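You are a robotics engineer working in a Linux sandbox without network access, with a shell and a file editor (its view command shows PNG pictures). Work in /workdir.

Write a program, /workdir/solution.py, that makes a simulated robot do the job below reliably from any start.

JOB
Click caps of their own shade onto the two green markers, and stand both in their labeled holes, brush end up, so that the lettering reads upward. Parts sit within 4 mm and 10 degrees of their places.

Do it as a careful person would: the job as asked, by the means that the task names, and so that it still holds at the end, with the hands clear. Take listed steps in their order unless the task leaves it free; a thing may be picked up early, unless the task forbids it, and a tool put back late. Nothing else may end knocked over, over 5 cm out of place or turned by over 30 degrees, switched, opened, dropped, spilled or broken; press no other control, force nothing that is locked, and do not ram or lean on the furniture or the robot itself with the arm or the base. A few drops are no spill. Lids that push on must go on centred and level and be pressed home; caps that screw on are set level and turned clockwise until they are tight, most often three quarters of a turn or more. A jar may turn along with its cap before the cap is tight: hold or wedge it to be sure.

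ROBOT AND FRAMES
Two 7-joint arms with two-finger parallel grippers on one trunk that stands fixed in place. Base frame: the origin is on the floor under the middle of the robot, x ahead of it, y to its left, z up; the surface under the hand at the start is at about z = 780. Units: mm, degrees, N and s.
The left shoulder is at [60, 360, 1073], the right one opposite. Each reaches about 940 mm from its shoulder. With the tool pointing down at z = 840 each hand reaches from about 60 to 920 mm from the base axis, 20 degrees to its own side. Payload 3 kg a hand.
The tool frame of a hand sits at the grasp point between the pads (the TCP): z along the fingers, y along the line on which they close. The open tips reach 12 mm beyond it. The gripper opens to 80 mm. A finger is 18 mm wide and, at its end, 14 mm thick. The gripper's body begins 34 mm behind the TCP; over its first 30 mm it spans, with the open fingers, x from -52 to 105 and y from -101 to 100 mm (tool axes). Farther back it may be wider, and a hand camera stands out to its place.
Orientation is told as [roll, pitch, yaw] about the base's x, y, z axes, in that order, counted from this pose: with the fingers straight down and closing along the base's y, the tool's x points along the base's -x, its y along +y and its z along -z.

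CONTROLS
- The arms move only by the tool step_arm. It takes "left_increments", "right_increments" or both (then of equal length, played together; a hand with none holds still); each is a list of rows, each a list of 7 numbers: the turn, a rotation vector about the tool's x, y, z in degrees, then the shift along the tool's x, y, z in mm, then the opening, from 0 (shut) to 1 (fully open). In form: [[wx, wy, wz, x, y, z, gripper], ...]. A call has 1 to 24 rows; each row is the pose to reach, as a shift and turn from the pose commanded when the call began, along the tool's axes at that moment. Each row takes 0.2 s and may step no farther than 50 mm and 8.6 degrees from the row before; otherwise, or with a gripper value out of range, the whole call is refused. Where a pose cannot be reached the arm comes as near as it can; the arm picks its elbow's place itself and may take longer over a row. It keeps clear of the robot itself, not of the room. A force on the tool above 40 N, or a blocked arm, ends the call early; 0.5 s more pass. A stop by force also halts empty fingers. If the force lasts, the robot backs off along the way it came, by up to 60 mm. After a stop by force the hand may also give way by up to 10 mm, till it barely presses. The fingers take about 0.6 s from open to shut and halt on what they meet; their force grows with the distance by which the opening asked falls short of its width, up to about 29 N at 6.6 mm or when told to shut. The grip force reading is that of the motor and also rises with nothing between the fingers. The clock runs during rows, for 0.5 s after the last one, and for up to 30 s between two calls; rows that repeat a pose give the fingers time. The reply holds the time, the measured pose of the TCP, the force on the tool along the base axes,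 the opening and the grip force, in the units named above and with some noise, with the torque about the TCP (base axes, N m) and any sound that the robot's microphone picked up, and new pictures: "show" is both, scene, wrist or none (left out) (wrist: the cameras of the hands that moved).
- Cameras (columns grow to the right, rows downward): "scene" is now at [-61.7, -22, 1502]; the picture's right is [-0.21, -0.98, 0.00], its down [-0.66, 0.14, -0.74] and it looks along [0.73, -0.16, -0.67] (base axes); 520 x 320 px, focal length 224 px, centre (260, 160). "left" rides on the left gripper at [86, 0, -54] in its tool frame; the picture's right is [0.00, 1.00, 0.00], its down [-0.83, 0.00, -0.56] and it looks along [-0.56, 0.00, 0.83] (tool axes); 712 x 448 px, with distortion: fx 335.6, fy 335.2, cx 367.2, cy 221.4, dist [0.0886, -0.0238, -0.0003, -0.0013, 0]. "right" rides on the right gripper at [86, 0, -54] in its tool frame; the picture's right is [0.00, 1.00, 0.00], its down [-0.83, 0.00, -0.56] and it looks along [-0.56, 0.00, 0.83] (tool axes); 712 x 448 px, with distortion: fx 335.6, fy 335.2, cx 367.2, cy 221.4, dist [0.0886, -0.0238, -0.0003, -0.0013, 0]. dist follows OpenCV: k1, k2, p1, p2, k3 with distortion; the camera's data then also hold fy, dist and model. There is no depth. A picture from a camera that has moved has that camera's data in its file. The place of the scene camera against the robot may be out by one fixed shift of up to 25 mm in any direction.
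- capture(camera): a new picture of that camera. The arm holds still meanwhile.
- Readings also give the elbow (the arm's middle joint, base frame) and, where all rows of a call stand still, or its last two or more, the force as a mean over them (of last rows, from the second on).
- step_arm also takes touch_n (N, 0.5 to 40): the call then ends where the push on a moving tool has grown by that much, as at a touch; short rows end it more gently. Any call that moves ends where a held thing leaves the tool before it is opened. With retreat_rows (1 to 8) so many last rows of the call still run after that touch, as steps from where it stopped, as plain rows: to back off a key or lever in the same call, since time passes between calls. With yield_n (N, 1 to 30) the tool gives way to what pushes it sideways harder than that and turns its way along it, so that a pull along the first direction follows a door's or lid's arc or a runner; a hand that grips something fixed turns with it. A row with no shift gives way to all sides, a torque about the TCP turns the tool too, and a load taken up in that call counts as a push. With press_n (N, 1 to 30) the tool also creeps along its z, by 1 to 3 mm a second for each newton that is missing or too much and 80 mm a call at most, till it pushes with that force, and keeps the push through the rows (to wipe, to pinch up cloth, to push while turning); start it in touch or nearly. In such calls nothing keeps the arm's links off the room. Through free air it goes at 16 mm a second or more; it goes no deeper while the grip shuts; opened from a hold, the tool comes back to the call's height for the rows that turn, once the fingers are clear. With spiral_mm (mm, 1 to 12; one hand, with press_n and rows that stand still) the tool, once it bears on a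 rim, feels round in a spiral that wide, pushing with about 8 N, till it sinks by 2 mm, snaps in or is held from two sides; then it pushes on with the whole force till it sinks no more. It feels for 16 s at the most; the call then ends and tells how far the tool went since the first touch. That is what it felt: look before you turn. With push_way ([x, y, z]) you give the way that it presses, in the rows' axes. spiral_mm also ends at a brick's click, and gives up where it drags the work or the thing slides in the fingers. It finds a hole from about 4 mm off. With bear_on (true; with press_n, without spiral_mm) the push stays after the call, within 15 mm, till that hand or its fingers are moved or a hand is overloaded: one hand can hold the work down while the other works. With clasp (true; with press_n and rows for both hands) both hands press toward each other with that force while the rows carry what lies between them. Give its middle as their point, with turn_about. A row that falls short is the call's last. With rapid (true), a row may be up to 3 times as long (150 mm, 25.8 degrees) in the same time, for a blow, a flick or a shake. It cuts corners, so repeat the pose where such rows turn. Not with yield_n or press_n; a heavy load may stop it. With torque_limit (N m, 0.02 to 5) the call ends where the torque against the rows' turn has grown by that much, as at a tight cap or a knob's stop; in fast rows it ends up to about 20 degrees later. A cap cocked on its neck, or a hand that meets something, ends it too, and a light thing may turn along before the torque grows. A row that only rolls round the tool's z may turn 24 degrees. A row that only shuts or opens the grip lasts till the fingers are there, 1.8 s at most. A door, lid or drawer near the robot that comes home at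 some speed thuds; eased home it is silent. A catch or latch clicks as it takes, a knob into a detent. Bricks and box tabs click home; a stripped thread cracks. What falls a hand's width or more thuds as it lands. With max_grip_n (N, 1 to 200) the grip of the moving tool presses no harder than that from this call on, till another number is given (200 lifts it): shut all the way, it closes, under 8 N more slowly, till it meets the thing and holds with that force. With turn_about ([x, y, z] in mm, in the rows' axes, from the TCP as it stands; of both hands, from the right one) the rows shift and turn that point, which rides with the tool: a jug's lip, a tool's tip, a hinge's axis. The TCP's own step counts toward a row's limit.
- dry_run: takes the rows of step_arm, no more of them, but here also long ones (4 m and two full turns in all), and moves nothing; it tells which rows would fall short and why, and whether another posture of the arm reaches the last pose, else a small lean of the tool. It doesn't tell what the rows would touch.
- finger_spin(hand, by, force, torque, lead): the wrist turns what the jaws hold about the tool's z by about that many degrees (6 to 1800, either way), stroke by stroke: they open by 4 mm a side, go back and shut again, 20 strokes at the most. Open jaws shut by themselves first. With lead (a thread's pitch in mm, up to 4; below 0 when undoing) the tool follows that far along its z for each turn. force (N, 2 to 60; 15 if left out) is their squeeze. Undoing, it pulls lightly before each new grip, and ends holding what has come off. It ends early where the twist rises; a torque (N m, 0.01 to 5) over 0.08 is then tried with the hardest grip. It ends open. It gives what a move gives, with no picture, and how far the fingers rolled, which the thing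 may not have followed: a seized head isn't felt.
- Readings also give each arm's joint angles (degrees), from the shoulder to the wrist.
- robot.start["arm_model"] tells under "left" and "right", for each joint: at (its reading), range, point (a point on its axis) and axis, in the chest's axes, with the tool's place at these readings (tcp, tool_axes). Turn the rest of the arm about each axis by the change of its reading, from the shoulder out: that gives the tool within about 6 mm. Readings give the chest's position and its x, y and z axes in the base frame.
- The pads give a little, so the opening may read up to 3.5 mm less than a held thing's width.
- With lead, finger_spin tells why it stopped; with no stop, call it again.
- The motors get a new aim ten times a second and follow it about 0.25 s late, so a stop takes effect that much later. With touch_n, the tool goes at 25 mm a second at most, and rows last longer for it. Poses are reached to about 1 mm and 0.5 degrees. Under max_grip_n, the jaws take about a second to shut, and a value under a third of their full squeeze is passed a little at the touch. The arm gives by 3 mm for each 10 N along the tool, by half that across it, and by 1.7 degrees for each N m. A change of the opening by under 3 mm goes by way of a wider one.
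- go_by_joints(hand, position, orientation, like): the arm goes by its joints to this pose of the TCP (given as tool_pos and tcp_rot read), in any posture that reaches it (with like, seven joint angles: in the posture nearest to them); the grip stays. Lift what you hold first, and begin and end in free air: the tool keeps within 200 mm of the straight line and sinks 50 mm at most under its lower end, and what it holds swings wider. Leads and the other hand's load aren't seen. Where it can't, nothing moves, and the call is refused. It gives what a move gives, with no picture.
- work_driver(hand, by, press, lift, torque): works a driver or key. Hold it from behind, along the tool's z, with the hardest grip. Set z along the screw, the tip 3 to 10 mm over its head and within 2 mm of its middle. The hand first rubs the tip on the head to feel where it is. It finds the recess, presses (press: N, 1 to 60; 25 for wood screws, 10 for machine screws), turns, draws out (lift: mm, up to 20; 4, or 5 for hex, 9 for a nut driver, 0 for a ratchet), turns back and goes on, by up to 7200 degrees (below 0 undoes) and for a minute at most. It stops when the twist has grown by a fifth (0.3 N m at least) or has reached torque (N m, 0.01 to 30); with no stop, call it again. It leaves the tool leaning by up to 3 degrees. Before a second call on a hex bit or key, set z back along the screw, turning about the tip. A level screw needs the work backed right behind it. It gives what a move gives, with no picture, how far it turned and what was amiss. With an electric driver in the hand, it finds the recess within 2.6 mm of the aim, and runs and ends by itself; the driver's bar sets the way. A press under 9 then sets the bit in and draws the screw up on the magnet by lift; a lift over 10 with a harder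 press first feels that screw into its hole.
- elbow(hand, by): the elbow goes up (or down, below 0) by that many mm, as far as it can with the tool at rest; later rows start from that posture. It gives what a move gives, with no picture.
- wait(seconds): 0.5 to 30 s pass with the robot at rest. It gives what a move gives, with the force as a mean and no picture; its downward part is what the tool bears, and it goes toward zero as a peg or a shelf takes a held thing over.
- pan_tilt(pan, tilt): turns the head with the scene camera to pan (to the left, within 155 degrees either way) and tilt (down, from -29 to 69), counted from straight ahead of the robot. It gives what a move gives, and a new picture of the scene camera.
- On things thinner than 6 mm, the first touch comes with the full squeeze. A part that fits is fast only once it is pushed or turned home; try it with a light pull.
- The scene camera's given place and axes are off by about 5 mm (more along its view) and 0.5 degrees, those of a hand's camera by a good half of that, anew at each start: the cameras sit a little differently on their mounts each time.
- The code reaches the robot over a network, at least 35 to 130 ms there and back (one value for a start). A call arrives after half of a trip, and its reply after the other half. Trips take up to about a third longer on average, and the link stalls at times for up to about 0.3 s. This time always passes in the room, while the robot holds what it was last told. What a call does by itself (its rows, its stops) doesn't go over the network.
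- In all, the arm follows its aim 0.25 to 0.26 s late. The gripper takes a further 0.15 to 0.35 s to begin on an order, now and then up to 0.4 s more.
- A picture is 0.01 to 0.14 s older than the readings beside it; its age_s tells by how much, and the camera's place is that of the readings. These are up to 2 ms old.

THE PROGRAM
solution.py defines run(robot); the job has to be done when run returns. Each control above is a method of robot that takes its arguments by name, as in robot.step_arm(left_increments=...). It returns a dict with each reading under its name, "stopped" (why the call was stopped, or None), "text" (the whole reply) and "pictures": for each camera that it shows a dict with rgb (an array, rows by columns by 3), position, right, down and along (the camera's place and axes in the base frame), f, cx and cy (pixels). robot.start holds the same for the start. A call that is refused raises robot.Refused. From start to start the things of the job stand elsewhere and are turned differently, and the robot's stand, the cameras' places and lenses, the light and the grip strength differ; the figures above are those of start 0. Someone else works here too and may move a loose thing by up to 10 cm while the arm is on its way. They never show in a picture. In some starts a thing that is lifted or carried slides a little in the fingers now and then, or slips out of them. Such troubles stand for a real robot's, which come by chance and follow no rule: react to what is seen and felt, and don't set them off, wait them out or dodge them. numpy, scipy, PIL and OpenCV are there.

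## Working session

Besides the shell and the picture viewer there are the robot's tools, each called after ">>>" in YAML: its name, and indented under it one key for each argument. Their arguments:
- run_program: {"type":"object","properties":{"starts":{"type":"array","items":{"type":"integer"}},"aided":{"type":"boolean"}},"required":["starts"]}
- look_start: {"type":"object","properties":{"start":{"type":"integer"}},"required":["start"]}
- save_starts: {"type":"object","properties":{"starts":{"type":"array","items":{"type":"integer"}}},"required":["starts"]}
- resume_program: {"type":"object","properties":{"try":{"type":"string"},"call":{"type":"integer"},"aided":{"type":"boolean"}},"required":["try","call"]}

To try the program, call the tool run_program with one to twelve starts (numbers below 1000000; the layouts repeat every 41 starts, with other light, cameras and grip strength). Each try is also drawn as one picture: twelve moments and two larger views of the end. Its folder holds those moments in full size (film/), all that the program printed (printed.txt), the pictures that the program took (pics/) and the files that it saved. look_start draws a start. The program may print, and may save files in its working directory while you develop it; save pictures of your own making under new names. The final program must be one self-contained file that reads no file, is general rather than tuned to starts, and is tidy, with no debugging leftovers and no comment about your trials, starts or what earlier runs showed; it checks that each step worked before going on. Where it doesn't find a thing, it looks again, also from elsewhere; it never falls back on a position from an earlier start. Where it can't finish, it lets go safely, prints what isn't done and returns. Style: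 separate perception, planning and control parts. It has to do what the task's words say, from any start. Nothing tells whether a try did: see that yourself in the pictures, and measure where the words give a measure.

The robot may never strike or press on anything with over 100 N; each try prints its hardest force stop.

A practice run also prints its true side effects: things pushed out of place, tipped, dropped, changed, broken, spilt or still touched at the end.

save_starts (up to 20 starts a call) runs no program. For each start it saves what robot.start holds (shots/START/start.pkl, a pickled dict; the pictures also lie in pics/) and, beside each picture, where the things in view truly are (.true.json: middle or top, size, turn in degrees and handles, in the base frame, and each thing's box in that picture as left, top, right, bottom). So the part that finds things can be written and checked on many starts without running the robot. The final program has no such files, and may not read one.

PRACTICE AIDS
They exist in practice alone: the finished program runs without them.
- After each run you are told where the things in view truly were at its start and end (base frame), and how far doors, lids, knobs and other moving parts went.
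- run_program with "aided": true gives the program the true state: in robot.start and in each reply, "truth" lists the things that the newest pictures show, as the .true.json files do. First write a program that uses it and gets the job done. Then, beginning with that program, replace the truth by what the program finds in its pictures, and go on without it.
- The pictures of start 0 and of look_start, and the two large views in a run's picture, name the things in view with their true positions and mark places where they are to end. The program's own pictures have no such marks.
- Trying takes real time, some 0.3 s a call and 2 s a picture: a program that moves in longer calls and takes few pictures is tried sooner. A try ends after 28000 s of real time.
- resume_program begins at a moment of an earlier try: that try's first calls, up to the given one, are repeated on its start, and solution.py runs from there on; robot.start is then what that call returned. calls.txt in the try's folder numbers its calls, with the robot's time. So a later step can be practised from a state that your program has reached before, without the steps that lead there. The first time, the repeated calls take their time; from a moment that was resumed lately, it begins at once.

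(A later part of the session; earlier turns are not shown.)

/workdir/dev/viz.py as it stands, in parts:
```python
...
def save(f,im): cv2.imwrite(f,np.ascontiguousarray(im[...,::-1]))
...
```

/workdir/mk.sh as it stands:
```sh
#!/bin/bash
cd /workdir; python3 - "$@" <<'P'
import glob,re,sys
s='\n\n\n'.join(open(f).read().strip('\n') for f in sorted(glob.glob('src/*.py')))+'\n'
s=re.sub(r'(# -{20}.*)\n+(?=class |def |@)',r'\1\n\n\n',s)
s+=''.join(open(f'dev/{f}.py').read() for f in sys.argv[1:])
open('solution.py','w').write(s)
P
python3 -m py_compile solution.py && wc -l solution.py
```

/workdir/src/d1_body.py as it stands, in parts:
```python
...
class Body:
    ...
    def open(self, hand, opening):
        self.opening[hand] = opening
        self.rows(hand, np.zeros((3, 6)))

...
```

```bash
cd /workdir; grep -B3 -A2 "ERROR\|posture differs\|refused" runs/033_start107/log.txt runs/033_start132/log.txt | cut -c1-250; grep -h -B2 -A3 "heard: pop" runs/029*/log.txt runs/03[34]*/log.txt | cut -c1-170; grep -h -B12 "SETBACK in lay_down" runs/029*/log.txt runs/03[34]*/log.txt | grep "picked\|lay_down\|slipped" | cut -c1-200
```

```text
runs/033_start107/log.txt-[718s #355]       slide left err [ 0.2 -0.1  0.2] [-0.1  0.2  0.2] other [624.4 187.6 994.8] [ 0.  -0.2 -0.3]
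runs/033_start107/log.txt-[720s #356]      step_arm left [709.9, 301.4, 904.0] F [0.8, -0.7, 0.3] w 12.4 stopped in row 10 (left hand): the force on the tool changed by as much as was asked; the commanded pose now lies on the row's line, as far along
runs/033_start107/log.txt-[720s #356]       slide left err [ 0.1  0.1 20.6] [-0.1  0.2  0.2] other [624.3 187.7 994.8] [ 0.7 -0.8  0.3]
runs/033_start107/log.txt:[733s #363]      posture differs left [ -7.7   1.7 -11.3 127.7   0.6  50.8 -19.3] [-27.8   1.6   8.9 127.7  -0.3  50.7 -18.7]
runs/033_start107/log.txt-[733s #363] inspect_stand left
runs/033_start107/log.txt-[736s #365]   absorb v365_left_inspect_stand  missing []
--
runs/033_start132/log.txt-[313s #155]   picked <light cap [571.4 238.4 863.5] h-3 up0.01 c[] s1.00 l1.31 grip[-0.   0.   8.2] a-12.6 b0.0> 13.1
runs/033_start132/log.txt-[313s #155] click right
runs/033_start132/log.txt-[313s #155]   meeting cost 25.6 holder [470.   -7.5 994.7] [ 0.  1. -0.] capper [470.    8.  934.8] [-0.  -1.  -0.2] z [133.6 157.1 157.3 274.8 275.3 118.3 154.8]
runs/033_start132/log.txt:[321s #161]    refused go_by_joints it found no way there; nothing moved
runs/033_start132/log.txt-[354s #185]    fit_held <light cap [469.5  68.8 911. ] h-172 up1.00 c[] s1.00 l1.31 grip[-0.   0.   8.2] a-12.6 b0.0> -> <light cap [469.5  68.8 911. ] h-172 up1.00 c[] s0.96 l1.31 grip[ 0.5 -0.   9.6] a-13.4 b-0.3>
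runs/033_start132/log.txt-[354s #185]    fit_held <light marker [470.   -0.2 994.6] h8 up1.00 c[] s0.70 l2.69 grip[-0.2  0.   7.5] a-0.1 b0.0> -> <light marker [470.   -0.2 994.6] h8 up1.00 c[] s0.72 l2.69 grip[0.4 0.  5.2] a0.4 b0.0>
[408s #233]   pushed 0/1 0/1 -0/0 -1/0 0/0 -0/1 -0/0 0/0 0/0 0/1 -0/0 -3/0 -7/2
[417s #240]   pull -4.8
[420s #241]      step_arm left [510.8, 8.2, 883.1] F [-0.5, 0.8, 0.3] w 13.2 None ['heard: pop']
[422s #242] !! SETBACK in click the cap does not stay on this end
[422s #242] click right
[422s #242]   meeting cost 17.2 holder [ 511.4   -8.3 1004.4] [-0.  1.  0.] capper [511.1   6.5 943.4] [ 0. -1. -0.] z [127.4 162.8 162.6 192.  166.5 126.9 163.4]
--
[436s #241]   pushed -0/0 0/0 -0/0 0/1 1/0 -0/0 -0/0 -0/1 1/0 1/1 -2/1 -6/0
[444s #248]   pull -5.4
[447s #249]      step_arm left [470.1, -20.9, 880.1] F [-0.5, 0.2, 0.0] w 13.2 None ['heard: pop']
[449s #250] !! SETBACK in click the cap does not stay on this end
[449s #250] click right
[449s #250]   meeting cost 16.3 holder [ 469.9  -36.2 1002.2] [-0.  1. -0.] capper [469.9 -20.1 942.7] [-0. -1. -0.] z [127.8 164.3 164.2 157.9 158.5 126.2 162.7]
[545s #278]   picked <light cap [577.7 -28.4 875.3] h143 up1.00 c[] s0.94 l1.13 grip[1.  0.  9.4] a-90.0 b0.0> 12.9
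[545s #278] lay_down left
[553s #282]    slipped at ('left', array([536.8,  64. , 957.9]), array([506.3, 108. , 993.5])) front [518.7 111.1 780. ]
[553s #282] !! SETBACK in lay_down something slipped out of the left hand
[353s #192]   picked <light cap [601.3  36.8 873.1] h6 up1.00 c[] s0.93 l1.53 grip[ 0.1 -0.   9.7] a-89.9 b0.0> 12.9
[353s #192] lay_down left
[357s #194]    slipped at ('left', array([601.2,  36.8, 882.8]), array([585.7,  78.9, 914.3])) front [519.9 212.  780. ]
[357s #194] !! SETBACK in lay_down something slipped out of the left hand
```

```bash
cd /workdir; ./mk.sh && python3 t_lint.py; cp solution.py old/final_candidate.py; grep -n "open(\|pickle\|truth\|print(" solution.py; awk 'length>120' solution.py | wc -l; grep -n "#" solution.py | grep -iv "^[0-9]*:# ---" | cut -c1-150; md5sum solution.py; ls runs | sed 's/.*start//' | sort -nu | tr '\n' ' '
```

```text
2012 solution.py
2 2 ------------------------------- geometry
2 2 -------------------- perception: cameras
2 2 ----------- perception: fitting outlines
2 1 ---------- perception: finding the parts
2 2 ----- perception: the state of the table
2 1 --------------------- planning: the arms
2 1 ---------- planning: paths for the hands
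2 1 ------------- control: hands and cameras
2 1 ----------------------- control: the job
1464:            self.open(hand, 32)
1476:        self.open(hand, self.width(hand) + RELEASE)
1488:            self.open(hand, FULL_OPENING)
1509:    def open(self, hand, opening):
1597:            print("Setback:", setback)
1677:            print(f"Not done: the {shade} green marker does not stand capped in its hole.")
1733:        print("Not found:", ", ".join(world.missing(self.shades)))
1821:        body.open(hand, 0)
1824:            body.open(hand, opening)
0
26:FAR = 50.0  # clearances beyond this are all alike
28:# A part's x runs along it: toward a cap's mouth, toward a marker's brush end.
34:PALE = 0.49  # blue over green, midway between the two shades of cap
36:# The stand's origin is the middle of its top; x runs along the row of holes, y toward the labels.
180:        self.screens = []  # solids in the way, each with its pose
458:SHARP = 0.95  # pixels per mm that it takes to tell markers and caps from other things
459:GOOD_FIT = {"cap": 0.6, "marker": 0.4, "stand": 0.6}  # the score from which an outline counts as found
467:    capped: set = field(default_factory=set)  # a marker's ends (1, -1) that wear a cap
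468:    score: float = 0.0  # how well its outline fitted
469:    sharpness: float = 0.0  # pixels per mm of the view that it is known from
470:    shade: str = ""  # of the stand: the shade of the hole at +x
471:    tints: tuple = ()  # how pale its caps were in each view
472:    lean: float = 0.0  # evidence that +x is the mouth or the brush end
473:    grip: np.ndarray = None  # its pose in the tool frame while it is held
474:    misses: int = 0  # how often a cap has failed to click on
475:    misfits: set = field(default_factory=set)  # a marker's ends that a cap would not stay on
845:        self.hints = []  # places where something was lost from sight
846:        self.front = None  # a place on the table before the stand, as that was first seen
976:    STRAIGHT = 32.0  # the elbow's angle, short of which the arm loses its reach outward
1052:HEADROOM = 75.0, 130.0  # how far a travelling hand stays above the flat things round the work, and above the rest
1057:VERGE = 160.0  # bare table between the front of the work and the edge
1058:RELEASE = 13.0  # how much the fingers part to let go
1060:STANDING_GRIP = 32.0, 30.0  # from the marker's middle toward the brush end; the tool's lean that way
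1061:READY = NIB_END + 10 - BARREL_HALF  # a cap this far from its seat is clear of the nib
1062:WITHDRAWN = 62.0  # and this far, it is quite free of the marker
1063:ABOVE_HOLE = HOLE_DEPTH + 25  # a marker this far above its place is clear of the stand
1107:        # A cap's mouth is best kept toward the camera; a marker's only open end, away from it and near the fingers.
1128:        self.shunned = []  # grasps that met something or caught nothing
1421:EMPTY = 10.0  # fingers that are closer than this hold nothing
1432:        self.aim = {hand: self.tool(hand) for hand in HANDS}  # the poses last commanded
1553:PATIENCE = 1500.0  # a marker that gets no further in this time is given up
1556:SURVEY_LOOKS = [(15, 0), (20, 180), (28, 90), (28, -90), (5, 0), (32, 0)]  # slant and azimuth, one for each round
1557:HANDOVER = 18.0  # what it costs to pass a marker from hand to hand by way of the table
1559:LATCHED = 2.5  # a cap that bears this pull has clicked home
1560:SURE = 0.5  # evidence enough for which way round a part lies
1570:        self.shades = list(SHADES)  # of the markers that can still be worked on
1571:        self.current = None  # the shade that was last worked on
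1573:    # ---- the course of the job
1679:    # ---- getting about
1707:    # ---- looking
1796:    # ---- picking up and laying down
1859:    # ---- clicking a cap on
1947:    # ---- standing a marker in its hole
2c31f3c980f9f2a6f516cab80d58e2ed  solution.py
0 1 2 3 4 5 6 7 8 9 10 11 12 13 14 15 16 17 18 19 20 21 22 23 24 25 26 27 28 29 30 32 33 34 35 37 38 39 44 45 48 51 53 101 102 103 107 109 113 114 116 118 128 129 132 205 207 211 218 219 220 222 223 228 231 234 
```

>>> run_program:
  starts: [40,411,413,418,421,426,427,434,438,440,443,445]
  aided: false

```text
start 40: the program ran to its end; ended at 652 s after 350 calls; force stops 0; side effects: none; picture: runs/035_start40/film.png
truly, at the start (base frame, mm): light green marker middle [649.0, -238.0, 790.0], turned 163.0 degrees; dark green marker middle [772.0, 78.0, 786.0], turned -126.0 degrees; light green brush tip cap middle [720.0, 33.0, 787.0], turned 51.0 degrees; light green fine tip cap middle [820.0, 128.0, 787.0], turned 61.0 degrees; dark green brush tip cap middle [645.0, 95.0, 797.0], turned -90.0 degrees; grid paper pad middle [661.0, -148.0, 782.0], turned -87.0 degrees; turtle card strip middle [653.0, -116.0, 784.0]; wooden marker stand middle [660.0, 212.0, 803.0], turned -90.0 degrees; white card panel middle [698.0, -395.0, 780.0]; spray button middle [680.0, 475.0, 892.0], slid to -0.0 (shut 0.0, open 6.0); dark green fine tip cap middle [709.0, 122.0, 787.0], turned 54.0 degrees; stamp scrubber middle [675.0, 340.0, 786.0], turned -88.0 degrees; stamp cleaner spray middle [680.0, 475.0, 830.0], turned -90.0 degrees; thanks stamp middle [795.0, 235.0, 789.0], turned -82.0 degrees
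truly, at the end (base frame, mm): light green marker middle [660.0, 193.0, 884.0], turned -180.0 degrees; dark green marker middle [661.0, 233.0, 884.0], turned 180.0 degrees; dark green brush tip cap middle [661.0, 233.0, 931.0], turned 0.0 degrees; stamp cleaner spray middle [680.0, 475.0, 830.0], turned -90.0 degrees; stamp scrubber middle [675.0, 340.0, 786.0], turned -88.0 degrees; white card panel middle [698.0, -395.0, 780.0]; green card strip middle [690.0, -510.0, 780.0]; dark green fine tip cap middle [661.0, 233.0, 807.0], turned 0.0 degrees; gift box lid middle [675.0, 640.0, 816.0], turned -84.0 degrees; wooden marker stand middle [660.0, 212.0, 803.0], turned -90.0 degrees; gift box middle [675.0, 640.0, 800.0], turned -84.0 degrees; star stamp middle [795.0, 405.0, 789.0], turned -70.0 degrees; flower stamp middle [800.0, 325.0, 789.0], turned -100.0 degrees; dotted embossing plate middle [675.0, -675.0, 783.0], turned -88.0 degrees; grid paper pad middle [661.0, -148.0, 782.0], turned -87.0 degrees; turtle card strip middle [653.0, -116.0, 784.0]
truly, parts that move: spray button slides from 0 (shut) to 6 (open) mm: -0 at the start, -0 to -0 on the way, -0 at the end; square punch ram slides from 0 (shut) to 8 (open) mm: -0 at the start, -0 to -0 on the way, -0 at the end; square punch lever turns from 0 (shut) to 20 (open) degrees: -0 at the start, -0 to -0 on the way, -0 at the end; turtle stamp case lid turns from 0 (shut) to 178 (open) degrees: -0 at the start, -0 to -0 on the way, -0 at the end

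start 411: the program ran to its end; ended at 615 s after 344 calls; force stops 0; side effects: none; picture: runs/035_start411/film.png
truly, at the start (base frame, mm): light green marker middle [586.0, -204.0, 790.0], turned 166.0 degrees; dark green marker middle [663.0, 141.0, 786.0], turned -123.0 degrees; light green brush tip cap middle [640.0, 70.0, 787.0], turned 54.0 degrees; light green fine tip cap middle [749.0, 174.0, 787.0], turned 57.0 degrees; dark green brush tip cap middle [536.0, 152.0, 797.0], turned -87.0 degrees; wooden marker stand middle [560.0, 262.0, 803.0], turned -90.0 degrees; spray button middle [580.0, 525.0, 892.0], slid to -0.0 (shut 0.0, open 6.0); stamp scrubber middle [575.0, 390.0, 786.0], turned -88.0 degrees; dark green fine tip cap middle [598.0, 182.0, 787.0], turned 57.0 degrees; thanks stamp middle [695.0, 285.0, 789.0], turned -82.0 degrees; flower stamp middle [700.0, 375.0, 789.0], turned -100.0 degrees; grid paper pad middle [592.0, -114.0, 782.0], turned -83.0 degrees; turtle card strip middle [582.0, -82.0, 784.0]; stamp cleaner spray middle [580.0, 525.0, 830.0], turned -90.0 degrees; star stamp middle [695.0, 455.0, 789.0], turned -70.0 degrees; black ink pad lid middle [815.0, 255.0, 794.0], turned -86.0 degrees
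truly, at the end (base frame, mm): light green marker middle [561.0, 243.0, 884.0], turned -178.0 degrees; dark green marker middle [561.0, 282.0, 884.0], turned -178.0 degrees; light green brush tip cap middle [561.0, 243.0, 931.0], turned 2.0 degrees; dark green brush tip cap middle [561.0, 282.0, 931.0], turned 2.0 degrees; stamp cleaner spray middle [580.0, 525.0, 830.0], turned -90.0 degrees; stamp scrubber middle [575.0, 390.0, 786.0], turned -88.0 degrees; green card strip middle [590.0, -460.0, 780.0]; white card panel middle [598.0, -345.0, 780.0]; dark green fine tip cap middle [561.0, 282.0, 807.0], turned 2.0 degrees; gift box lid middle [575.0, 690.0, 816.0], turned -84.0 degrees; wooden marker stand middle [560.0, 262.0, 803.0], turned -90.0 degrees; gift box middle [575.0, 690.0, 800.0], turned -84.0 degrees; dotted embossing plate middle [575.0, -625.0, 783.0], turned -88.0 degrees; star stamp middle [695.0, 455.0, 789.0], turned -70.0 degrees; flower stamp middle [700.0, 375.0, 789.0], turned -100.0 degrees; thanks stamp middle [695.0, 285.0, 789.0], turned -82.0 degrees
truly, parts that move: spray button slides from 0 (shut) to 6 (open) mm: -0 at the start, -0 to -0 on the way, -0 at the end; turtle stamp case lid turns from 0 (shut) to 178 (open) degrees: -0 at the start, -0 to -0 on the way, -0 at the end; square punch lever turns from 0 (shut) to 20 (open) degrees: -0 at the start, -0 to -0 on the way, -0 at the end; square punch ram slides from 0 (shut) to 8 (open) mm: -0 at the start, -0 to -0 on the way, -0 at the end

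start 413: the program ran to its end; ended at 640 s after 356 calls; force stops 0; side effects: none; picture: runs/035_start413/film.png
truly, at the start (base frame, mm): light green marker middle [518.0, -229.0, 790.0], turned 140.0 degrees; dark green marker middle [668.0, 89.0, 786.0], turned -124.0 degrees; light green brush tip cap middle [690.0, -9.0, 787.0], turned 28.0 degrees; light green fine tip cap middle [739.0, 128.0, 787.0], turned 39.0 degrees; dark green brush tip cap middle [541.0, 103.0, 797.0], turned -88.0 degrees; wooden marker stand middle [560.0, 212.0, 803.0], turned -90.0 degrees; spray button middle [580.0, 475.0, 892.0], slid to -0.0 (shut 0.0, open 6.0); stamp scrubber middle [575.0, 340.0, 786.0], turned -88.0 degrees; stamp cleaner spray middle [580.0, 475.0, 830.0], turned -90.0 degrees; dark green fine tip cap middle [604.0, 132.0, 787.0], turned 56.0 degrees; thanks stamp middle [695.0, 235.0, 789.0], turned -82.0 degrees; flower stamp middle [700.0, 325.0, 789.0], turned -100.0 degrees; grid paper pad middle [564.0, -152.0, 782.0], turned -110.0 degrees; turtle card strip middle [570.0, -119.0, 784.0]; star stamp middle [695.0, 405.0, 789.0], turned -70.0 degrees; turtle stamp case lid middle [839.0, -179.0, 794.0], turned to -0.0 degrees (shut 0.0, open 178.0)
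truly, at the end (base frame, mm): light green marker middle [559.0, 192.0, 884.0], turned 180.0 degrees; dark green marker middle [560.0, 233.0, 884.0], turned 179.0 degrees; light green brush tip cap middle [559.0, 192.0, 931.0], turned 0.0 degrees; dark green brush tip cap middle [560.0, 233.0, 931.0], turned -1.0 degrees; stamp cleaner spray middle [580.0, 475.0, 830.0], turned -90.0 degrees; stamp scrubber middle [575.0, 340.0, 786.0], turned -88.0 degrees; white card panel middle [598.0, -395.0, 780.0]; green card strip middle [590.0, -510.0, 780.0]; dark green fine tip cap middle [560.0, 233.0, 807.0], turned -1.0 degrees; gift box lid middle [575.0, 640.0, 816.0], turned -84.0 degrees; wooden marker stand middle [560.0, 212.0, 803.0], turned -90.0 degrees; gift box middle [575.0, 640.0, 800.0], turned -84.0 degrees; star stamp middle [695.0, 405.0, 789.0], turned -70.0 degrees; flower stamp middle [700.0, 325.0, 789.0], turned -100.0 degrees; dotted embossing plate middle [575.0, -675.0, 783.0], turned -88.0 degrees; grid paper pad middle [564.0, -152.0, 782.0], turned -110.0 degrees
truly, parts that move: spray button slides from 0 (shut) to 6 (open) mm: -0 at the start, -0 to -0 on the way, -0 at the end; turtle stamp case lid turns from 0 (shut) to 178 (open) degrees: -0 at the start, -0 to -0 on the way, -0 at the end; square punch lever turns from 0 (shut) to 20 (open) degrees: -0 at the start, -0 to -0 on the way, -0 at the end; square punch ram slides from 0 (shut) to 8 (open) mm: -0 at the start, -0 to -0 on the way, -0 at the end

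start 418: the program ran to its end; ended at 619 s after 343 calls; force stops 0; side effects: none; picture: runs/035_start418/film.png
truly, at the start (base frame, mm): light green marker middle [632.0, -231.0, 790.0], turned 174.0 degrees; dark green marker middle [724.0, 88.0, 786.0], turned -129.0 degrees; light green brush tip cap middle [649.0, 48.0, 787.0], turned 62.0 degrees; light green fine tip cap middle [795.0, 108.0, 787.0], turned 66.0 degrees; dark green brush tip cap middle [599.0, 113.0, 797.0], turned -93.0 degrees; spray button middle [630.0, 475.0, 892.0], slid to -0.0 (shut 0.0, open 6.0); grid paper pad middle [626.0, -141.0, 782.0], turned -76.0 degrees; turtle card strip middle [612.0, -110.0, 784.0]; wooden marker stand middle [610.0, 212.0, 803.0], turned -90.0 degrees; stamp scrubber middle [625.0, 340.0, 786.0], turned -88.0 degrees; stamp cleaner spray middle [630.0, 475.0, 830.0], turned -90.0 degrees; white card panel middle [648.0, -395.0, 780.0]; flower stamp middle [750.0, 325.0, 789.0], turned -100.0 degrees; square punch lever middle [854.0, -400.0, 833.0], turned to -0.0 degrees (shut 0.0, open 20.0); thanks stamp middle [745.0, 235.0, 789.0], turned -82.0 degrees; star stamp middle [745.0, 405.0, 789.0], turned -70.0 degrees
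truly, at the end (base frame, mm): light green marker middle [610.0, 192.0, 884.0], turned 180.0 degrees; dark green marker middle [610.0, 233.0, 884.0], turned -180.0 degrees; dark green brush tip cap middle [610.0, 233.0, 931.0], turned 1.0 degrees; stamp cleaner spray middle [630.0, 475.0, 830.0], turned -90.0 degrees; stamp scrubber middle [625.0, 340.0, 786.0], turned -88.0 degrees; white card panel middle [648.0, -395.0, 780.0]; green card strip middle [640.0, -510.0, 780.0]; dark green fine tip cap middle [610.0, 233.0, 807.0], turned 0.0 degrees; gift box lid middle [625.0, 640.0, 816.0], turned -84.0 degrees; wooden marker stand middle [610.0, 212.0, 803.0], turned -90.0 degrees; gift box middle [625.0, 640.0, 800.0], turned -84.0 degrees; star stamp middle [745.0, 405.0, 789.0], turned -70.0 degrees; flower stamp middle [750.0, 325.0, 789.0], turned -100.0 degrees; dotted embossing plate middle [625.0, -675.0, 783.0], turned -88.0 degrees; grid paper pad middle [626.0, -141.0, 782.0], turned -76.0 degrees; thanks stamp middle [745.0, 235.0, 789.0], turned -82.0 degrees
truly, parts that move: spray button slides from 0 (shut) to 6 (open) mm: -0 at the start, -0 to -0 on the way, -0 at the end; square punch lever turns from 0 (shut) to 20 (open) degrees: -0 at the start, -0 to -0 on the way, -0 at the end; turtle stamp case lid turns from 0 (shut) to 178 (open) degrees: -0 at the start, -0 to -0 on the way, -0 at the end; square punch ram slides from 0 (shut) to 8 (open) mm: -0 at the start, -0 to -0 on the way, -0 at the end

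start 421: the program ran to its end; ended at 988 s after 519 calls; force stops 0; side effects: none; picture: runs/035_start421/film.png
truly, at the start (base frame, mm): light green marker middle [625.0, -279.0, 790.0], turned 164.0 degrees; dark green marker middle [671.0, 28.0, 786.0], turned -126.0 degrees; light green brush tip cap middle [692.0, -7.0, 787.0], turned 52.0 degrees; light green fine tip cap middle [664.0, 87.0, 787.0], turned 27.0 degrees; dark green brush tip cap middle [545.0, 45.0, 797.0], turned -90.0 degrees; thanks stamp middle [695.0, 185.0, 789.0], turned -82.0 degrees; flower stamp middle [700.0, 275.0, 789.0], turned -100.0 degrees; wooden marker stand middle [560.0, 162.0, 803.0], turned -90.0 degrees; stamp scrubber middle [575.0, 290.0, 786.0], turned -88.0 degrees; star stamp middle [695.0, 355.0, 789.0], turned -70.0 degrees; black ink pad lid middle [815.0, 155.0, 794.0], turned -86.0 degrees; gold ink pad lid middle [820.0, 275.0, 794.0], turned -93.0 degrees; dark green fine tip cap middle [609.0, 72.0, 787.0], turned 54.0 degrees; black ink pad middle [815.0, 155.0, 787.0], turned -86.0 degrees; gold ink pad middle [820.0, 275.0, 787.0], turned -93.0 degrees; stamp cleaner spray middle [580.0, 425.0, 830.0], turned -90.0 degrees
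truly, at the end (base frame, mm): light green marker middle [561.0, 143.0, 884.0], turned -179.0 degrees; dark green marker middle [559.0, 183.0, 884.0], turned -176.0 degrees; light green brush tip cap middle [561.0, 143.0, 931.0], turned -90.0 degrees; dark green brush tip cap middle [559.0, 183.0, 931.0], turned 3.0 degrees; stamp cleaner spray middle [580.0, 425.0, 830.0], turned -90.0 degrees; white card panel middle [598.0, -445.0, 780.0]; gift box lid middle [575.0, 590.0, 816.0], turned -84.0 degrees; stamp scrubber middle [575.0, 290.0, 786.0], turned -88.0 degrees; gift box middle [575.0, 590.0, 800.0], turned -84.0 degrees; green card strip middle [590.0, -560.0, 780.0]; dark green fine tip cap middle [559.0, 183.0, 807.0], turned 4.0 degrees; wooden marker stand middle [560.0, 162.0, 803.0], turned -90.0 degrees; star stamp middle [695.0, 355.0, 789.0], turned -70.0 degrees; flower stamp middle [700.0, 275.0, 789.0], turned -100.0 degrees; grid paper pad middle [636.0, -189.0, 782.0], turned -86.0 degrees; turtle card strip middle [627.0, -156.0, 784.0]
truly, parts that move: square punch lever turns from 0 (shut) to 20 (open) degrees: -0 at the start, -0 to -0 on the way, -0 at the end; turtle stamp case lid turns from 0 (shut) to 178 (open) degrees: -0 at the start, -0 to -0 on the way, -0 at the end; square punch ram slides from 0 (shut) to 8 (open) mm: -0 at the start, -0 to -0 on the way, -0 at the end; spray button slides from 0 (shut) to 6 (open) mm: -0 at the start, -0 to -0 on the way, -0 at the end
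Setback: something slipped out of the left hand
Setback: the cap needs a new grip
Setback: something slipped out of the left hand
Setback: the cap needs a new grip
Setback: something slipped out of the left hand
Setback: something slipped out of the left hand

start 426: the program ran to its end; ended at 697 s after 381 calls; force stops 0; side effects: none; picture: runs/035_start426/film.png
truly, at the start (base frame, mm): light green marker middle [574.0, -242.0, 790.0], turned 142.0 degrees; dark green marker middle [707.0, 54.0, 786.0], turned -113.0 degrees; light green brush tip cap middle [738.0, -15.0, 787.0], turned 30.0 degrees; light green fine tip cap middle [766.0, 107.0, 787.0], turned 69.0 degrees; dark green brush tip cap middle [580.0, 44.0, 797.0], turned -78.0 degrees; wooden marker stand middle [610.0, 162.0, 803.0], turned -90.0 degrees; stamp scrubber middle [625.0, 290.0, 786.0], turned -88.0 degrees; spray button middle [630.0, 425.0, 892.0], slid to -0.0 (shut 0.0, open 6.0); dark green fine tip cap middle [636.0, 84.0, 787.0], turned 67.0 degrees; stamp cleaner spray middle [630.0, 425.0, 830.0], turned -90.0 degrees; thanks stamp middle [745.0, 185.0, 789.0], turned -82.0 degrees; flower stamp middle [750.0, 275.0, 789.0], turned -100.0 degrees; star stamp middle [745.0, 355.0, 789.0], turned -70.0 degrees; grid paper pad middle [617.0, -163.0, 782.0], turned -108.0 degrees; turtle card strip middle [622.0, -129.0, 784.0]; white card panel middle [648.0, -445.0, 780.0]
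truly, at the end (base frame, mm): light green marker middle [608.0, 142.0, 884.0], turned -179.0 degrees; dark green marker middle [609.0, 182.0, 884.0], turned 180.0 degrees; light green brush tip cap middle [608.0, 142.0, 931.0], turned 1.0 degrees; dark green brush tip cap middle [609.0, 182.0, 931.0], turned 0.0 degrees; stamp cleaner spray middle [630.0, 425.0, 830.0], turned -90.0 degrees; white card panel middle [648.0, -445.0, 780.0]; gift box lid middle [625.0, 590.0, 816.0], turned -84.0 degrees; stamp scrubber middle [625.0, 290.0, 786.0], turned -88.0 degrees; gift box middle [625.0, 590.0, 800.0], turned -84.0 degrees; green card strip middle [640.0, -560.0, 780.0]; dark green fine tip cap middle [609.0, 182.0, 807.0], turned 0.0 degrees; wooden marker stand middle [609.0, 162.0, 803.0], turned -91.0 degrees; star stamp middle [745.0, 355.0, 789.0], turned -70.0 degrees; grid paper pad middle [617.0, -163.0, 782.0], turned -108.0 degrees; flower stamp middle [750.0, 275.0, 789.0], turned -100.0 degrees; turtle card strip middle [622.0, -129.0, 784.0]
truly, parts that move: spray button slides from 0 (shut) to 6 (open) mm: -0 at the start, -0 to -0 on the way, -0 at the end; turtle stamp case lid turns from 0 (shut) to 178 (open) degrees: -0 at the start, -0 to -0 on the way, -0 at the end; square punch lever turns from 0 (shut) to 20 (open) degrees: -0 at the start, -0 to -0 on the way, -0 at the end; stamp press lid turns from 0 (shut) to 178 (open) degrees: -0 at the start, -0 to -0 on the way, -0 at the end; square punch ram slides from 0 (shut) to 8 (open) mm: -0 at the start, -0 to -0 on the way, -0 at the end

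start 427: the program ran to its end; ended at 641 s after 347 calls; force stops 0; side effects: none; picture: runs/035_start427/film.png
truly, at the start (base frame, mm): light green marker middle [624.0, -204.0, 790.0], turned 139.0 degrees; dark green marker middle [787.0, 85.0, 786.0], turned -126.0 degrees; light green brush tip cap middle [800.0, 13.0, 787.0], turned 27.0 degrees; light green fine tip cap middle [803.0, 135.0, 787.0], turned 43.0 degrees; dark green brush tip cap middle [661.0, 103.0, 797.0], turned -91.0 degrees; grid paper pad middle [672.0, -128.0, 782.0], turned -111.0 degrees; wooden marker stand middle [660.0, 212.0, 803.0], turned -90.0 degrees; turtle card strip middle [678.0, -95.0, 784.0]; stamp scrubber middle [675.0, 340.0, 786.0], turned -88.0 degrees; stamp cleaner spray middle [680.0, 475.0, 830.0], turned -90.0 degrees; white card panel middle [698.0, -395.0, 780.0]; dark green fine tip cap middle [725.0, 130.0, 787.0], turned 54.0 degrees; thanks stamp middle [795.0, 235.0, 789.0], turned -82.0 degrees; green card strip middle [690.0, -510.0, 780.0]; flower stamp middle [800.0, 325.0, 789.0], turned -100.0 degrees
truly, at the end (base frame, mm): light green marker middle [661.0, 193.0, 884.0], turned -179.0 degrees; dark green marker middle [661.0, 233.0, 884.0], turned 180.0 degrees; light green brush tip cap middle [661.0, 193.0, 931.0], turned 0.0 degrees; dark green brush tip cap middle [661.0, 233.0, 931.0], turned 0.0 degrees; stamp cleaner spray middle [680.0, 475.0, 830.0], turned -90.0 degrees; stamp scrubber middle [675.0, 340.0, 786.0], turned -88.0 degrees; white card panel middle [698.0, -395.0, 780.0]; green card strip middle [690.0, -510.0, 780.0]; dark green fine tip cap middle [661.0, 233.0, 807.0], turned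 0.0 degrees; gift box lid middle [675.0, 640.0, 816.0], turned -84.0 degrees; wooden marker stand middle [660.0, 212.0, 803.0], turned -90.0 degrees; gift box middle [675.0, 640.0, 800.0], turned -84.0 degrees; star stamp middle [795.0, 405.0, 789.0], turned -70.0 degrees; flower stamp middle [800.0, 325.0, 789.0], turned -100.0 degrees; dotted embossing plate middle [675.0, -675.0, 783.0], turned -88.0 degrees; grid paper pad middle [672.0, -128.0, 782.0], turned -111.0 degrees
truly, parts that move: square punch ram slides from 0 (shut) to 8 (open) mm: -0 at the start, -0 to -0 on the way, -0 at the end; square punch lever turns from 0 (shut) to 20 (open) degrees: -0 at the start, -0 to -0 on the way, -0 at the end; turtle stamp case lid turns from 0 (shut) to 178 (open) degrees: -0 at the start, -0 to -0 on the way, -0 at the end; spray button slides from 0 (shut) to 6 (open) mm: -0 at the start, -0 to -0 on the way, -0 at the end

start 434: the program ran to its end; ended at 699 s after 380 calls; force stops 0; side effects: none; picture: runs/035_start434/film.png
truly, at the start (base frame, mm): light green marker middle [573.0, -256.0, 790.0], turned 163.0 degrees; dark green marker middle [715.0, 84.0, 786.0], turned -112.0 degrees; light green brush tip cap middle [644.0, 15.0, 787.0], turned 51.0 degrees; light green fine tip cap middle [756.0, 159.0, 787.0], turned 53.0 degrees; dark green brush tip cap middle [588.0, 71.0, 797.0], turned -76.0 degrees; wooden marker stand middle [610.0, 212.0, 803.0], turned -90.0 degrees; spray button middle [630.0, 475.0, 892.0], slid to -0.0 (shut 0.0, open 6.0); turtle card strip middle [577.0, -134.0, 784.0]; grid paper pad middle [585.0, -166.0, 782.0], turned -87.0 degrees; stamp scrubber middle [625.0, 340.0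, 786.0], turned -88.0 degrees; dark green fine tip cap middle [644.0, 113.0, 787.0], turned 68.0 degrees; stamp cleaner spray middle [630.0, 475.0, 830.0], turned -90.0 degrees; thanks stamp middle [745.0, 235.0, 789.0], turned -82.0 degrees; flower stamp middle [750.0, 325.0, 789.0], turned -100.0 degrees; star stamp middle [745.0, 405.0, 789.0], turned -70.0 degrees; white card panel middle [648.0, -395.0, 780.0]
truly, at the end (base frame, mm): light green marker middle [610.0, 192.0, 884.0], turned -175.0 degrees; dark green marker middle [609.0, 232.0, 884.0], turned -180.0 degrees; light green brush tip cap middle [610.0, 192.0, 931.0], turned 5.0 degrees; dark green brush tip cap middle [609.0, 232.0, 931.0], turned 1.0 degrees; stamp cleaner spray middle [630.0, 475.0, 830.0], turned -90.0 degrees; stamp scrubber middle [625.0, 340.0, 786.0], turned -88.0 degrees; white card panel middle [648.0, -395.0, 780.0]; green card strip middle [640.0, -510.0, 780.0]; dark green fine tip cap middle [609.0, 232.0, 807.0], turned 0.0 degrees; gift box lid middle [625.0, 640.0, 816.0], turned -84.0 degrees; wooden marker stand middle [610.0, 212.0, 803.0], turned -90.0 degrees; gift box middle [625.0, 640.0, 800.0], turned -84.0 degrees; star stamp middle [745.0, 405.0, 789.0], turned -70.0 degrees; grid paper pad middle [585.0, -166.0, 782.0], turned -87.0 degrees; dotted embossing plate middle [625.0, -675.0, 783.0], turned -88.0 degrees; flower stamp middle [750.0, 325.0, 789.0], turned -100.0 degrees
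truly, parts that move: spray button slides from 0 (shut) to 6 (open) mm: -0 at the start, -0 to -0 on the way, -0 at the end; turtle stamp case lid turns from 0 (shut) to 178 (open) degrees: -0 at the start, -0 to -0 on the way, -0 at the end; square punch lever turns from 0 (shut) to 20 (open) degrees: -0 at the start, -0 to -0 on the way, -0 at the end; square punch ram slides from 0 (shut) to 8 (open) mm: -0 at the start, -0 to -0 on the way, -0 at the end
Setback: something slipped out of the left hand

start 438: the program ran to its end; ended at 613 s after 345 calls; force stops 0; side effects: none; picture: runs/035_start438/film.png
truly, at the start (base frame, mm): light green marker middle [586.0, -243.0, 790.0], turned 168.0 degrees; dark green marker middle [672.0, 78.0, 786.0], turned -126.0 degrees; light green brush tip cap middle [631.0, 33.0, 787.0], turned 56.0 degrees; light green fine tip cap middle [721.0, 152.0, 787.0], turned 33.0 degrees; dark green brush tip cap middle [545.0, 95.0, 797.0], turned -90.0 degrees; spray button middle [580.0, 475.0, 892.0], slid to -0.0 (shut 0.0, open 6.0); stamp scrubber middle [575.0, 340.0, 786.0], turned -88.0 degrees; wooden marker stand middle [560.0, 212.0, 803.0], turned -90.0 degrees; stamp cleaner spray middle [580.0, 475.0, 830.0], turned -90.0 degrees; flower stamp middle [700.0, 325.0, 789.0], turned -100.0 degrees; thanks stamp middle [695.0, 235.0, 789.0], turned -82.0 degrees; star stamp middle [695.0, 405.0, 789.0], turned -70.0 degrees; dark green fine tip cap middle [609.0, 122.0, 787.0], turned 54.0 degrees; grid paper pad middle [589.0, -153.0, 782.0], turned -82.0 degrees; turtle card strip middle [578.0, -121.0, 784.0]; gold ink pad lid middle [820.0, 325.0, 794.0], turned -93.0 degrees
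truly, at the end (base frame, mm): light green marker middle [560.0, 192.0, 884.0], turned -178.0 degrees; dark green marker middle [559.0, 232.0, 884.0], turned -178.0 degrees; light green brush tip cap middle [560.0, 192.0, 931.0], turned 2.0 degrees; dark green brush tip cap middle [559.0, 232.0, 931.0], turned 2.0 degrees; stamp cleaner spray middle [580.0, 475.0, 830.0], turned -90.0 degrees; stamp scrubber middle [575.0, 340.0, 786.0], turned -88.0 degrees; white card panel middle [598.0, -395.0, 780.0]; green card strip middle [590.0, -510.0, 780.0]; dark green fine tip cap middle [559.0, 232.0, 807.0], turned 2.0 degrees; gift box lid middle [575.0, 640.0, 816.0], turned -84.0 degrees; wooden marker stand middle [560.0, 212.0, 803.0], turned -90.0 degrees; gift box middle [575.0, 640.0, 800.0], turned -84.0 degrees; star stamp middle [695.0, 405.0, 789.0], turned -70.0 degrees; dotted embossing plate middle [575.0, -675.0, 783.0], turned -88.0 degrees; flower stamp middle [700.0, 325.0, 789.0], turned -100.0 degrees; grid paper pad middle [589.0, -153.0, 782.0], turned -82.0 degrees
truly, parts that move: spray button slides from 0 (shut) to 6 (open) mm: -0 at the start, -0 to -0 on the way, -0 at the end; turtle stamp case lid turns from 0 (shut) to 178 (open) degrees: -0 at the start, -0 to -0 on the way, -0 at the end; square punch lever turns from 0 (shut) to 20 (open) degrees: -0 at the start, -0 to -0 on the way, -0 at the end; square punch ram slides from 0 (shut) to 8 (open) mm: -0 at the start, -0 to -0 on the way, -0 at the end

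start 440: the program ran to its end; ended at 701 s after 370 calls; force stops 0; side effects: none; picture: runs/035_start440/film.png
truly, at the start (base frame, mm): light green marker middle [606.0, -90.0, 790.0], turned 136.0 degrees; dark green marker middle [722.0, 128.0, 786.0], turned -126.0 degrees; light green brush tip cap middle [791.0, 120.0, 787.0], turned 24.0 degrees; light green fine tip cap middle [767.0, 204.0, 787.0], turned 33.0 degrees; dark green brush tip cap middle [595.0, 145.0, 797.0], turned -90.0 degrees; spray button middle [630.0, 525.0, 892.0], slid to -0.0 (shut 0.0, open 6.0); wooden marker stand middle [610.0, 262.0, 803.0], turned -90.0 degrees; stamp scrubber middle [625.0, 390.0, 786.0], turned -88.0 degrees; stamp cleaner spray middle [630.0, 525.0, 830.0], turned -90.0 degrees; dark green fine tip cap middle [659.0, 172.0, 787.0], turned 54.0 degrees; thanks stamp middle [745.0, 285.0, 789.0], turned -82.0 degrees; flower stamp middle [750.0, 375.0, 789.0], turned -100.0 degrees; grid paper pad middle [656.0, -16.0, 782.0], turned -114.0 degrees; star stamp middle [745.0, 455.0, 789.0], turned -70.0 degrees; turtle card strip middle [664.0, 17.0, 784.0]; white card panel middle [648.0, -345.0, 780.0]
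truly, at the end (base frame, mm): light green marker middle [610.0, 242.0, 884.0], turned -179.0 degrees; dark green marker middle [610.0, 281.0, 884.0], turned -180.0 degrees; light green brush tip cap middle [610.0, 242.0, 931.0], turned 1.0 degrees; dark green brush tip cap middle [610.0, 281.0, 931.0], turned 0.0 degrees; stamp cleaner spray middle [630.0, 525.0, 830.0], turned -90.0 degrees; stamp scrubber middle [625.0, 390.0, 786.0], turned -88.0 degrees; green card strip middle [640.0, -460.0, 780.0]; white card panel middle [648.0, -345.0, 780.0]; dark green fine tip cap middle [610.0, 281.0, 807.0], turned 0.0 degrees; gift box lid middle [625.0, 690.0, 816.0], turned -84.0 degrees; wooden marker stand middle [610.0, 262.0, 803.0], turned -90.0 degrees; gift box middle [625.0, 690.0, 800.0], turned -84.0 degrees; dotted embossing plate middle [625.0, -625.0, 783.0], turned -88.0 degrees; star stamp middle [745.0, 455.0, 789.0], turned -70.0 degrees; flower stamp middle [750.0, 375.0, 789.0], turned -100.0 degrees; thanks stamp middle [745.0, 285.0, 789.0], turned -82.0 degrees
truly, parts that move: spray button slides from 0 (shut) to 6 (open) mm: -0 at the start, -0 to -0 on the way, -0 at the end; square punch lever turns from 0 (shut) to 20 (open) degrees: -0 at the start, -0 to -0 on the way, -0 at the end; turtle stamp case lid turns from 0 (shut) to 178 (open) degrees: -0 at the start, -0 to -0 on the way, -0 at the end; square punch ram slides from 0 (shut) to 8 (open) mm: -0 at the start, -0 to -0 on the way, -0 at the end; embossing machine crank turns from 0 (shut) to 360 (open) degrees: -0 at the start, -0 to -0 on the way, -0 at the end

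start 443: the program ran to its end; ended at 677 s after 371 calls; force stops 0; side effects: none; picture: runs/035_start443/film.png
truly, at the start (base frame, mm): light green marker middle [549.0, -182.0, 790.0], turned 157.0 degrees; dark green marker middle [646.0, 135.0, 786.0], turned -121.0 degrees; light green brush tip cap middle [647.0, 81.0, 787.0], turned 45.0 degrees; light green fine tip cap middle [695.0, 152.0, 787.0], turned 77.0 degrees; dark green brush tip cap middle [519.0, 141.0, 797.0], turned -85.0 degrees; grid paper pad middle [570.0, -94.0, 782.0], turned -93.0 degrees; turtle card strip middle [565.0, -61.0, 784.0]; spray button middle [530.0, 525.0, 892.0], slid to -0.0 (shut 0.0, open 6.0); wooden marker stand middle [510.0, 262.0, 803.0], turned -90.0 degrees; white card panel middle [548.0, -345.0, 780.0]; turtle stamp case lid middle [789.0, -129.0, 794.0], turned to -0.0 degrees (shut 0.0, open 178.0); turtle stamp middle [744.0, 21.0, 789.0], turned -40.0 degrees; stamp scrubber middle [525.0, 390.0, 786.0], turned -88.0 degrees; turtle stamp case middle [789.0, -124.0, 784.0], turned -92.0 degrees; square punch lever middle [754.0, -350.0, 833.0], turned to -0.0 degrees (shut 0.0, open 20.0); dark green fine tip cap middle [581.0, 174.0, 787.0], turned 59.0 degrees
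truly, at the end (base frame, mm): light green marker middle [509.0, 242.0, 884.0], turned -180.0 degrees; dark green marker middle [509.0, 281.0, 884.0], turned -180.0 degrees; light green brush tip cap middle [509.0, 242.0, 931.0], turned 0.0 degrees; dark green brush tip cap middle [509.0, 281.0, 931.0], turned 0.0 degrees; stamp cleaner spray middle [530.0, 525.0, 830.0], turned -90.0 degrees; stamp scrubber middle [525.0, 390.0, 786.0], turned -88.0 degrees; green card strip middle [540.0, -460.0, 780.0]; white card panel middle [548.0, -345.0, 780.0]; dark green fine tip cap middle [509.0, 281.0, 807.0], turned 0.0 degrees; gift box lid middle [525.0, 690.0, 816.0], turned -84.0 degrees; wooden marker stand middle [510.0, 262.0, 803.0], turned -90.0 degrees; gift box middle [525.0, 690.0, 800.0], turned -84.0 degrees; dotted embossing plate middle [525.0, -625.0, 783.0], turned -88.0 degrees; star stamp middle [645.0, 455.0, 789.0], turned -70.0 degrees; flower stamp middle [650.0, 375.0, 789.0], turned -100.0 degrees; thanks stamp middle [645.0, 285.0, 789.0], turned -82.0 degrees
truly, parts that move: spray button slides from 0 (shut) to 6 (open) mm: -0 at the start, -0 to -0 on the way, -0 at the end; turtle stamp case lid turns from 0 (shut) to 178 (open) degrees: -0 at the start, -0 to -0 on the way, -0 at the end; square punch lever turns from 0 (shut) to 20 (open) degrees: -0 at the start, -0 to -0 on the way, -0 at the end; square punch ram slides from 0 (shut) to 8 (open) mm: -0 at the start, -0 to -0 on the way, -0 at the end

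start 445: the program ran to its end; ended at 690 s after 374 calls; force stops 0; side effects: none; picture: runs/035_start445/film.png
truly, at the start (base frame, mm): light green marker middle [603.0, -350.0, 790.0], turned 150.0 degrees; dark green marker middle [724.0, -15.0, 786.0], turned -129.0 degrees; light green brush tip cap middle [733.0, -102.0, 787.0], turned 38.0 degrees; light green fine tip cap middle [753.0, 55.0, 787.0], turned 94.0 degrees; dark green brush tip cap middle [599.0, 10.0, 797.0], turned -94.0 degrees; grid paper pad middle [634.0, -265.0, 782.0], turned -100.0 degrees; turtle card strip middle [634.0, -232.0, 784.0]; wooden marker stand middle [610.0, 112.0, 803.0], turned -90.0 degrees; spray button middle [630.0, 375.0, 892.0], slid to -0.0 (shut 0.0, open 6.0); white card panel middle [648.0, -495.0, 780.0]; stamp scrubber middle [625.0, 240.0, 786.0], turned -88.0 degrees; dark green fine tip cap middle [665.0, 34.0, 787.0], turned 51.0 degrees; thanks stamp middle [745.0, 135.0, 789.0], turned -82.0 degrees; flower stamp middle [750.0, 225.0, 789.0], turned -100.0 degrees; stamp cleaner spray middle [630.0, 375.0, 830.0], turned -90.0 degrees; turtle stamp middle [844.0, -129.0, 789.0], turned -40.0 degrees
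truly, at the end (base frame, mm): light green marker middle [610.0, 92.0, 884.0], turned -179.0 degrees; dark green marker middle [610.0, 132.0, 884.0], turned 180.0 degrees; light green brush tip cap middle [610.0, 92.0, 931.0], turned 0.0 degrees; dark green brush tip cap middle [610.0, 132.0, 931.0], turned 0.0 degrees; stamp cleaner spray middle [630.0, 375.0, 830.0], turned -90.0 degrees; gift box lid middle [625.0, 540.0, 816.0], turned -84.0 degrees; gift box middle [625.0, 540.0, 800.0], turned -84.0 degrees; white card panel middle [648.0, -495.0, 780.0]; grid paper pad middle [634.0, -265.0, 782.0], turned -100.0 degrees; stamp scrubber middle [625.0, 240.0, 786.0], turned -88.0 degrees; turtle card strip middle [634.0, -232.0, 784.0]; green card strip middle [640.0, -610.0, 780.0]; star stamp middle [745.0, 305.0, 789.0], turned -70.0 degrees; dark green fine tip cap middle [610.0, 132.0, 807.0], turned 0.0 degrees; wooden marker stand middle [610.0, 112.0, 803.0], turned -90.0 degrees; flower stamp middle [750.0, 225.0, 789.0], turned -100.0 degrees
truly, parts that move: spray button slides from 0 (shut) to 6 (open) mm: -0 at the start, -0 to -0 on the way, -0 at the end; turtle stamp case lid turns from 0 (shut) to 178 (open) degrees: -0 at the start, -0 to -0 on the way, -0 at the end; square punch lever turns from 0 (shut) to 20 (open) degrees: -0 at the start, -0 to -0 on the way, -0 at the end; square punch ram slides from 0 (shut) to 8 (open) mm: -0 at the start, -0 to -0 on the way, -0 at the end; stamp press lid turns from 0 (shut) to 178 (open) degrees: -0 at the start, -0 to -0 on the way, -0 at the end
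```

```bash
cd /workdir && md5sum solution.py && for s in 40 411 413 418 421 426 427 434 438 440 443 445; do echo "$s: $(ls runs/035_start$s/pics/*.png | tail -3 | xargs -n1 basename | tr '\n' ' ') | $(tail -1 runs/035_start$s/printed.txt)"; done; ls runs/035_start40 runs/035_start40/film
```

```text
2c31f3c980f9f2a6f516cab80d58e2ed  solution.py
40: 384_right.png 385_left.png 393_right.png  | 
411: 378_right.png 379_left.png 387_right.png  | 
413: 388_right.png 389_left.png 397_right.png  | 
418: 377_right.png 378_left.png 385_right.png  | 
421: 553_right.png 554_left.png 570_right.png  | Setback: something slipped out of the left hand
426: 415_right.png 416_left.png 424_right.png  | 
427: 380_right.png 381_left.png 389_right.png  | 
434: 415_right.png 416_left.png 423_right.png  | Setback: something slipped out of the left hand
438: 379_right.png 380_left.png 388_right.png  | 
440: 405_right.png 406_left.png 414_right.png  | 
443: 404_right.png 405_left.png 413_right.png  | 
445: 408_right.png 409_left.png 416_right.png  | 
runs/035_start40:
calls.txt
film
film.png
pics
printed.txt
solution.py

runs/035_start40/film:
00_0s.png
01_36s.png
02_70s.png
03_97s.png
04_125s.png
05_157s.png
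06_210s.png
07_266s.png
08_333s.png
09_413s.png
10_542s.png
11_652s.png
```

```bash
cd /workdir && python3 -c "
from PIL import Image, ImageDraw
import glob
S=[40,411,413,418,421,426,427,434,438,440,443,445]
for k in range(2):
    M=Image.new('RGB',(712*2,448*3))
    for i,s in enumerate(S[k*6:k*6+6]):
        f=sorted(glob.glob(f'runs/035_start{s}/pics/*_right.png'))[-1]
        im=Image.open(f).convert('RGB'); ImageDraw.Draw(im).text((5,5),str(s),fill=(255,0,0))
        M.paste(im,((i%2)*712,(i//2)*448))
    M.save(f'final_montage_{k}.png')
"; tail -5 runs/035_start40/calls.txt | cut -c1-200
```

```text
346 643.8 s step_arm
347 643.9 s capture
348 646.4 s go_by_joints
349 647.9 s step_arm
350 652.0 s go_by_joints
```

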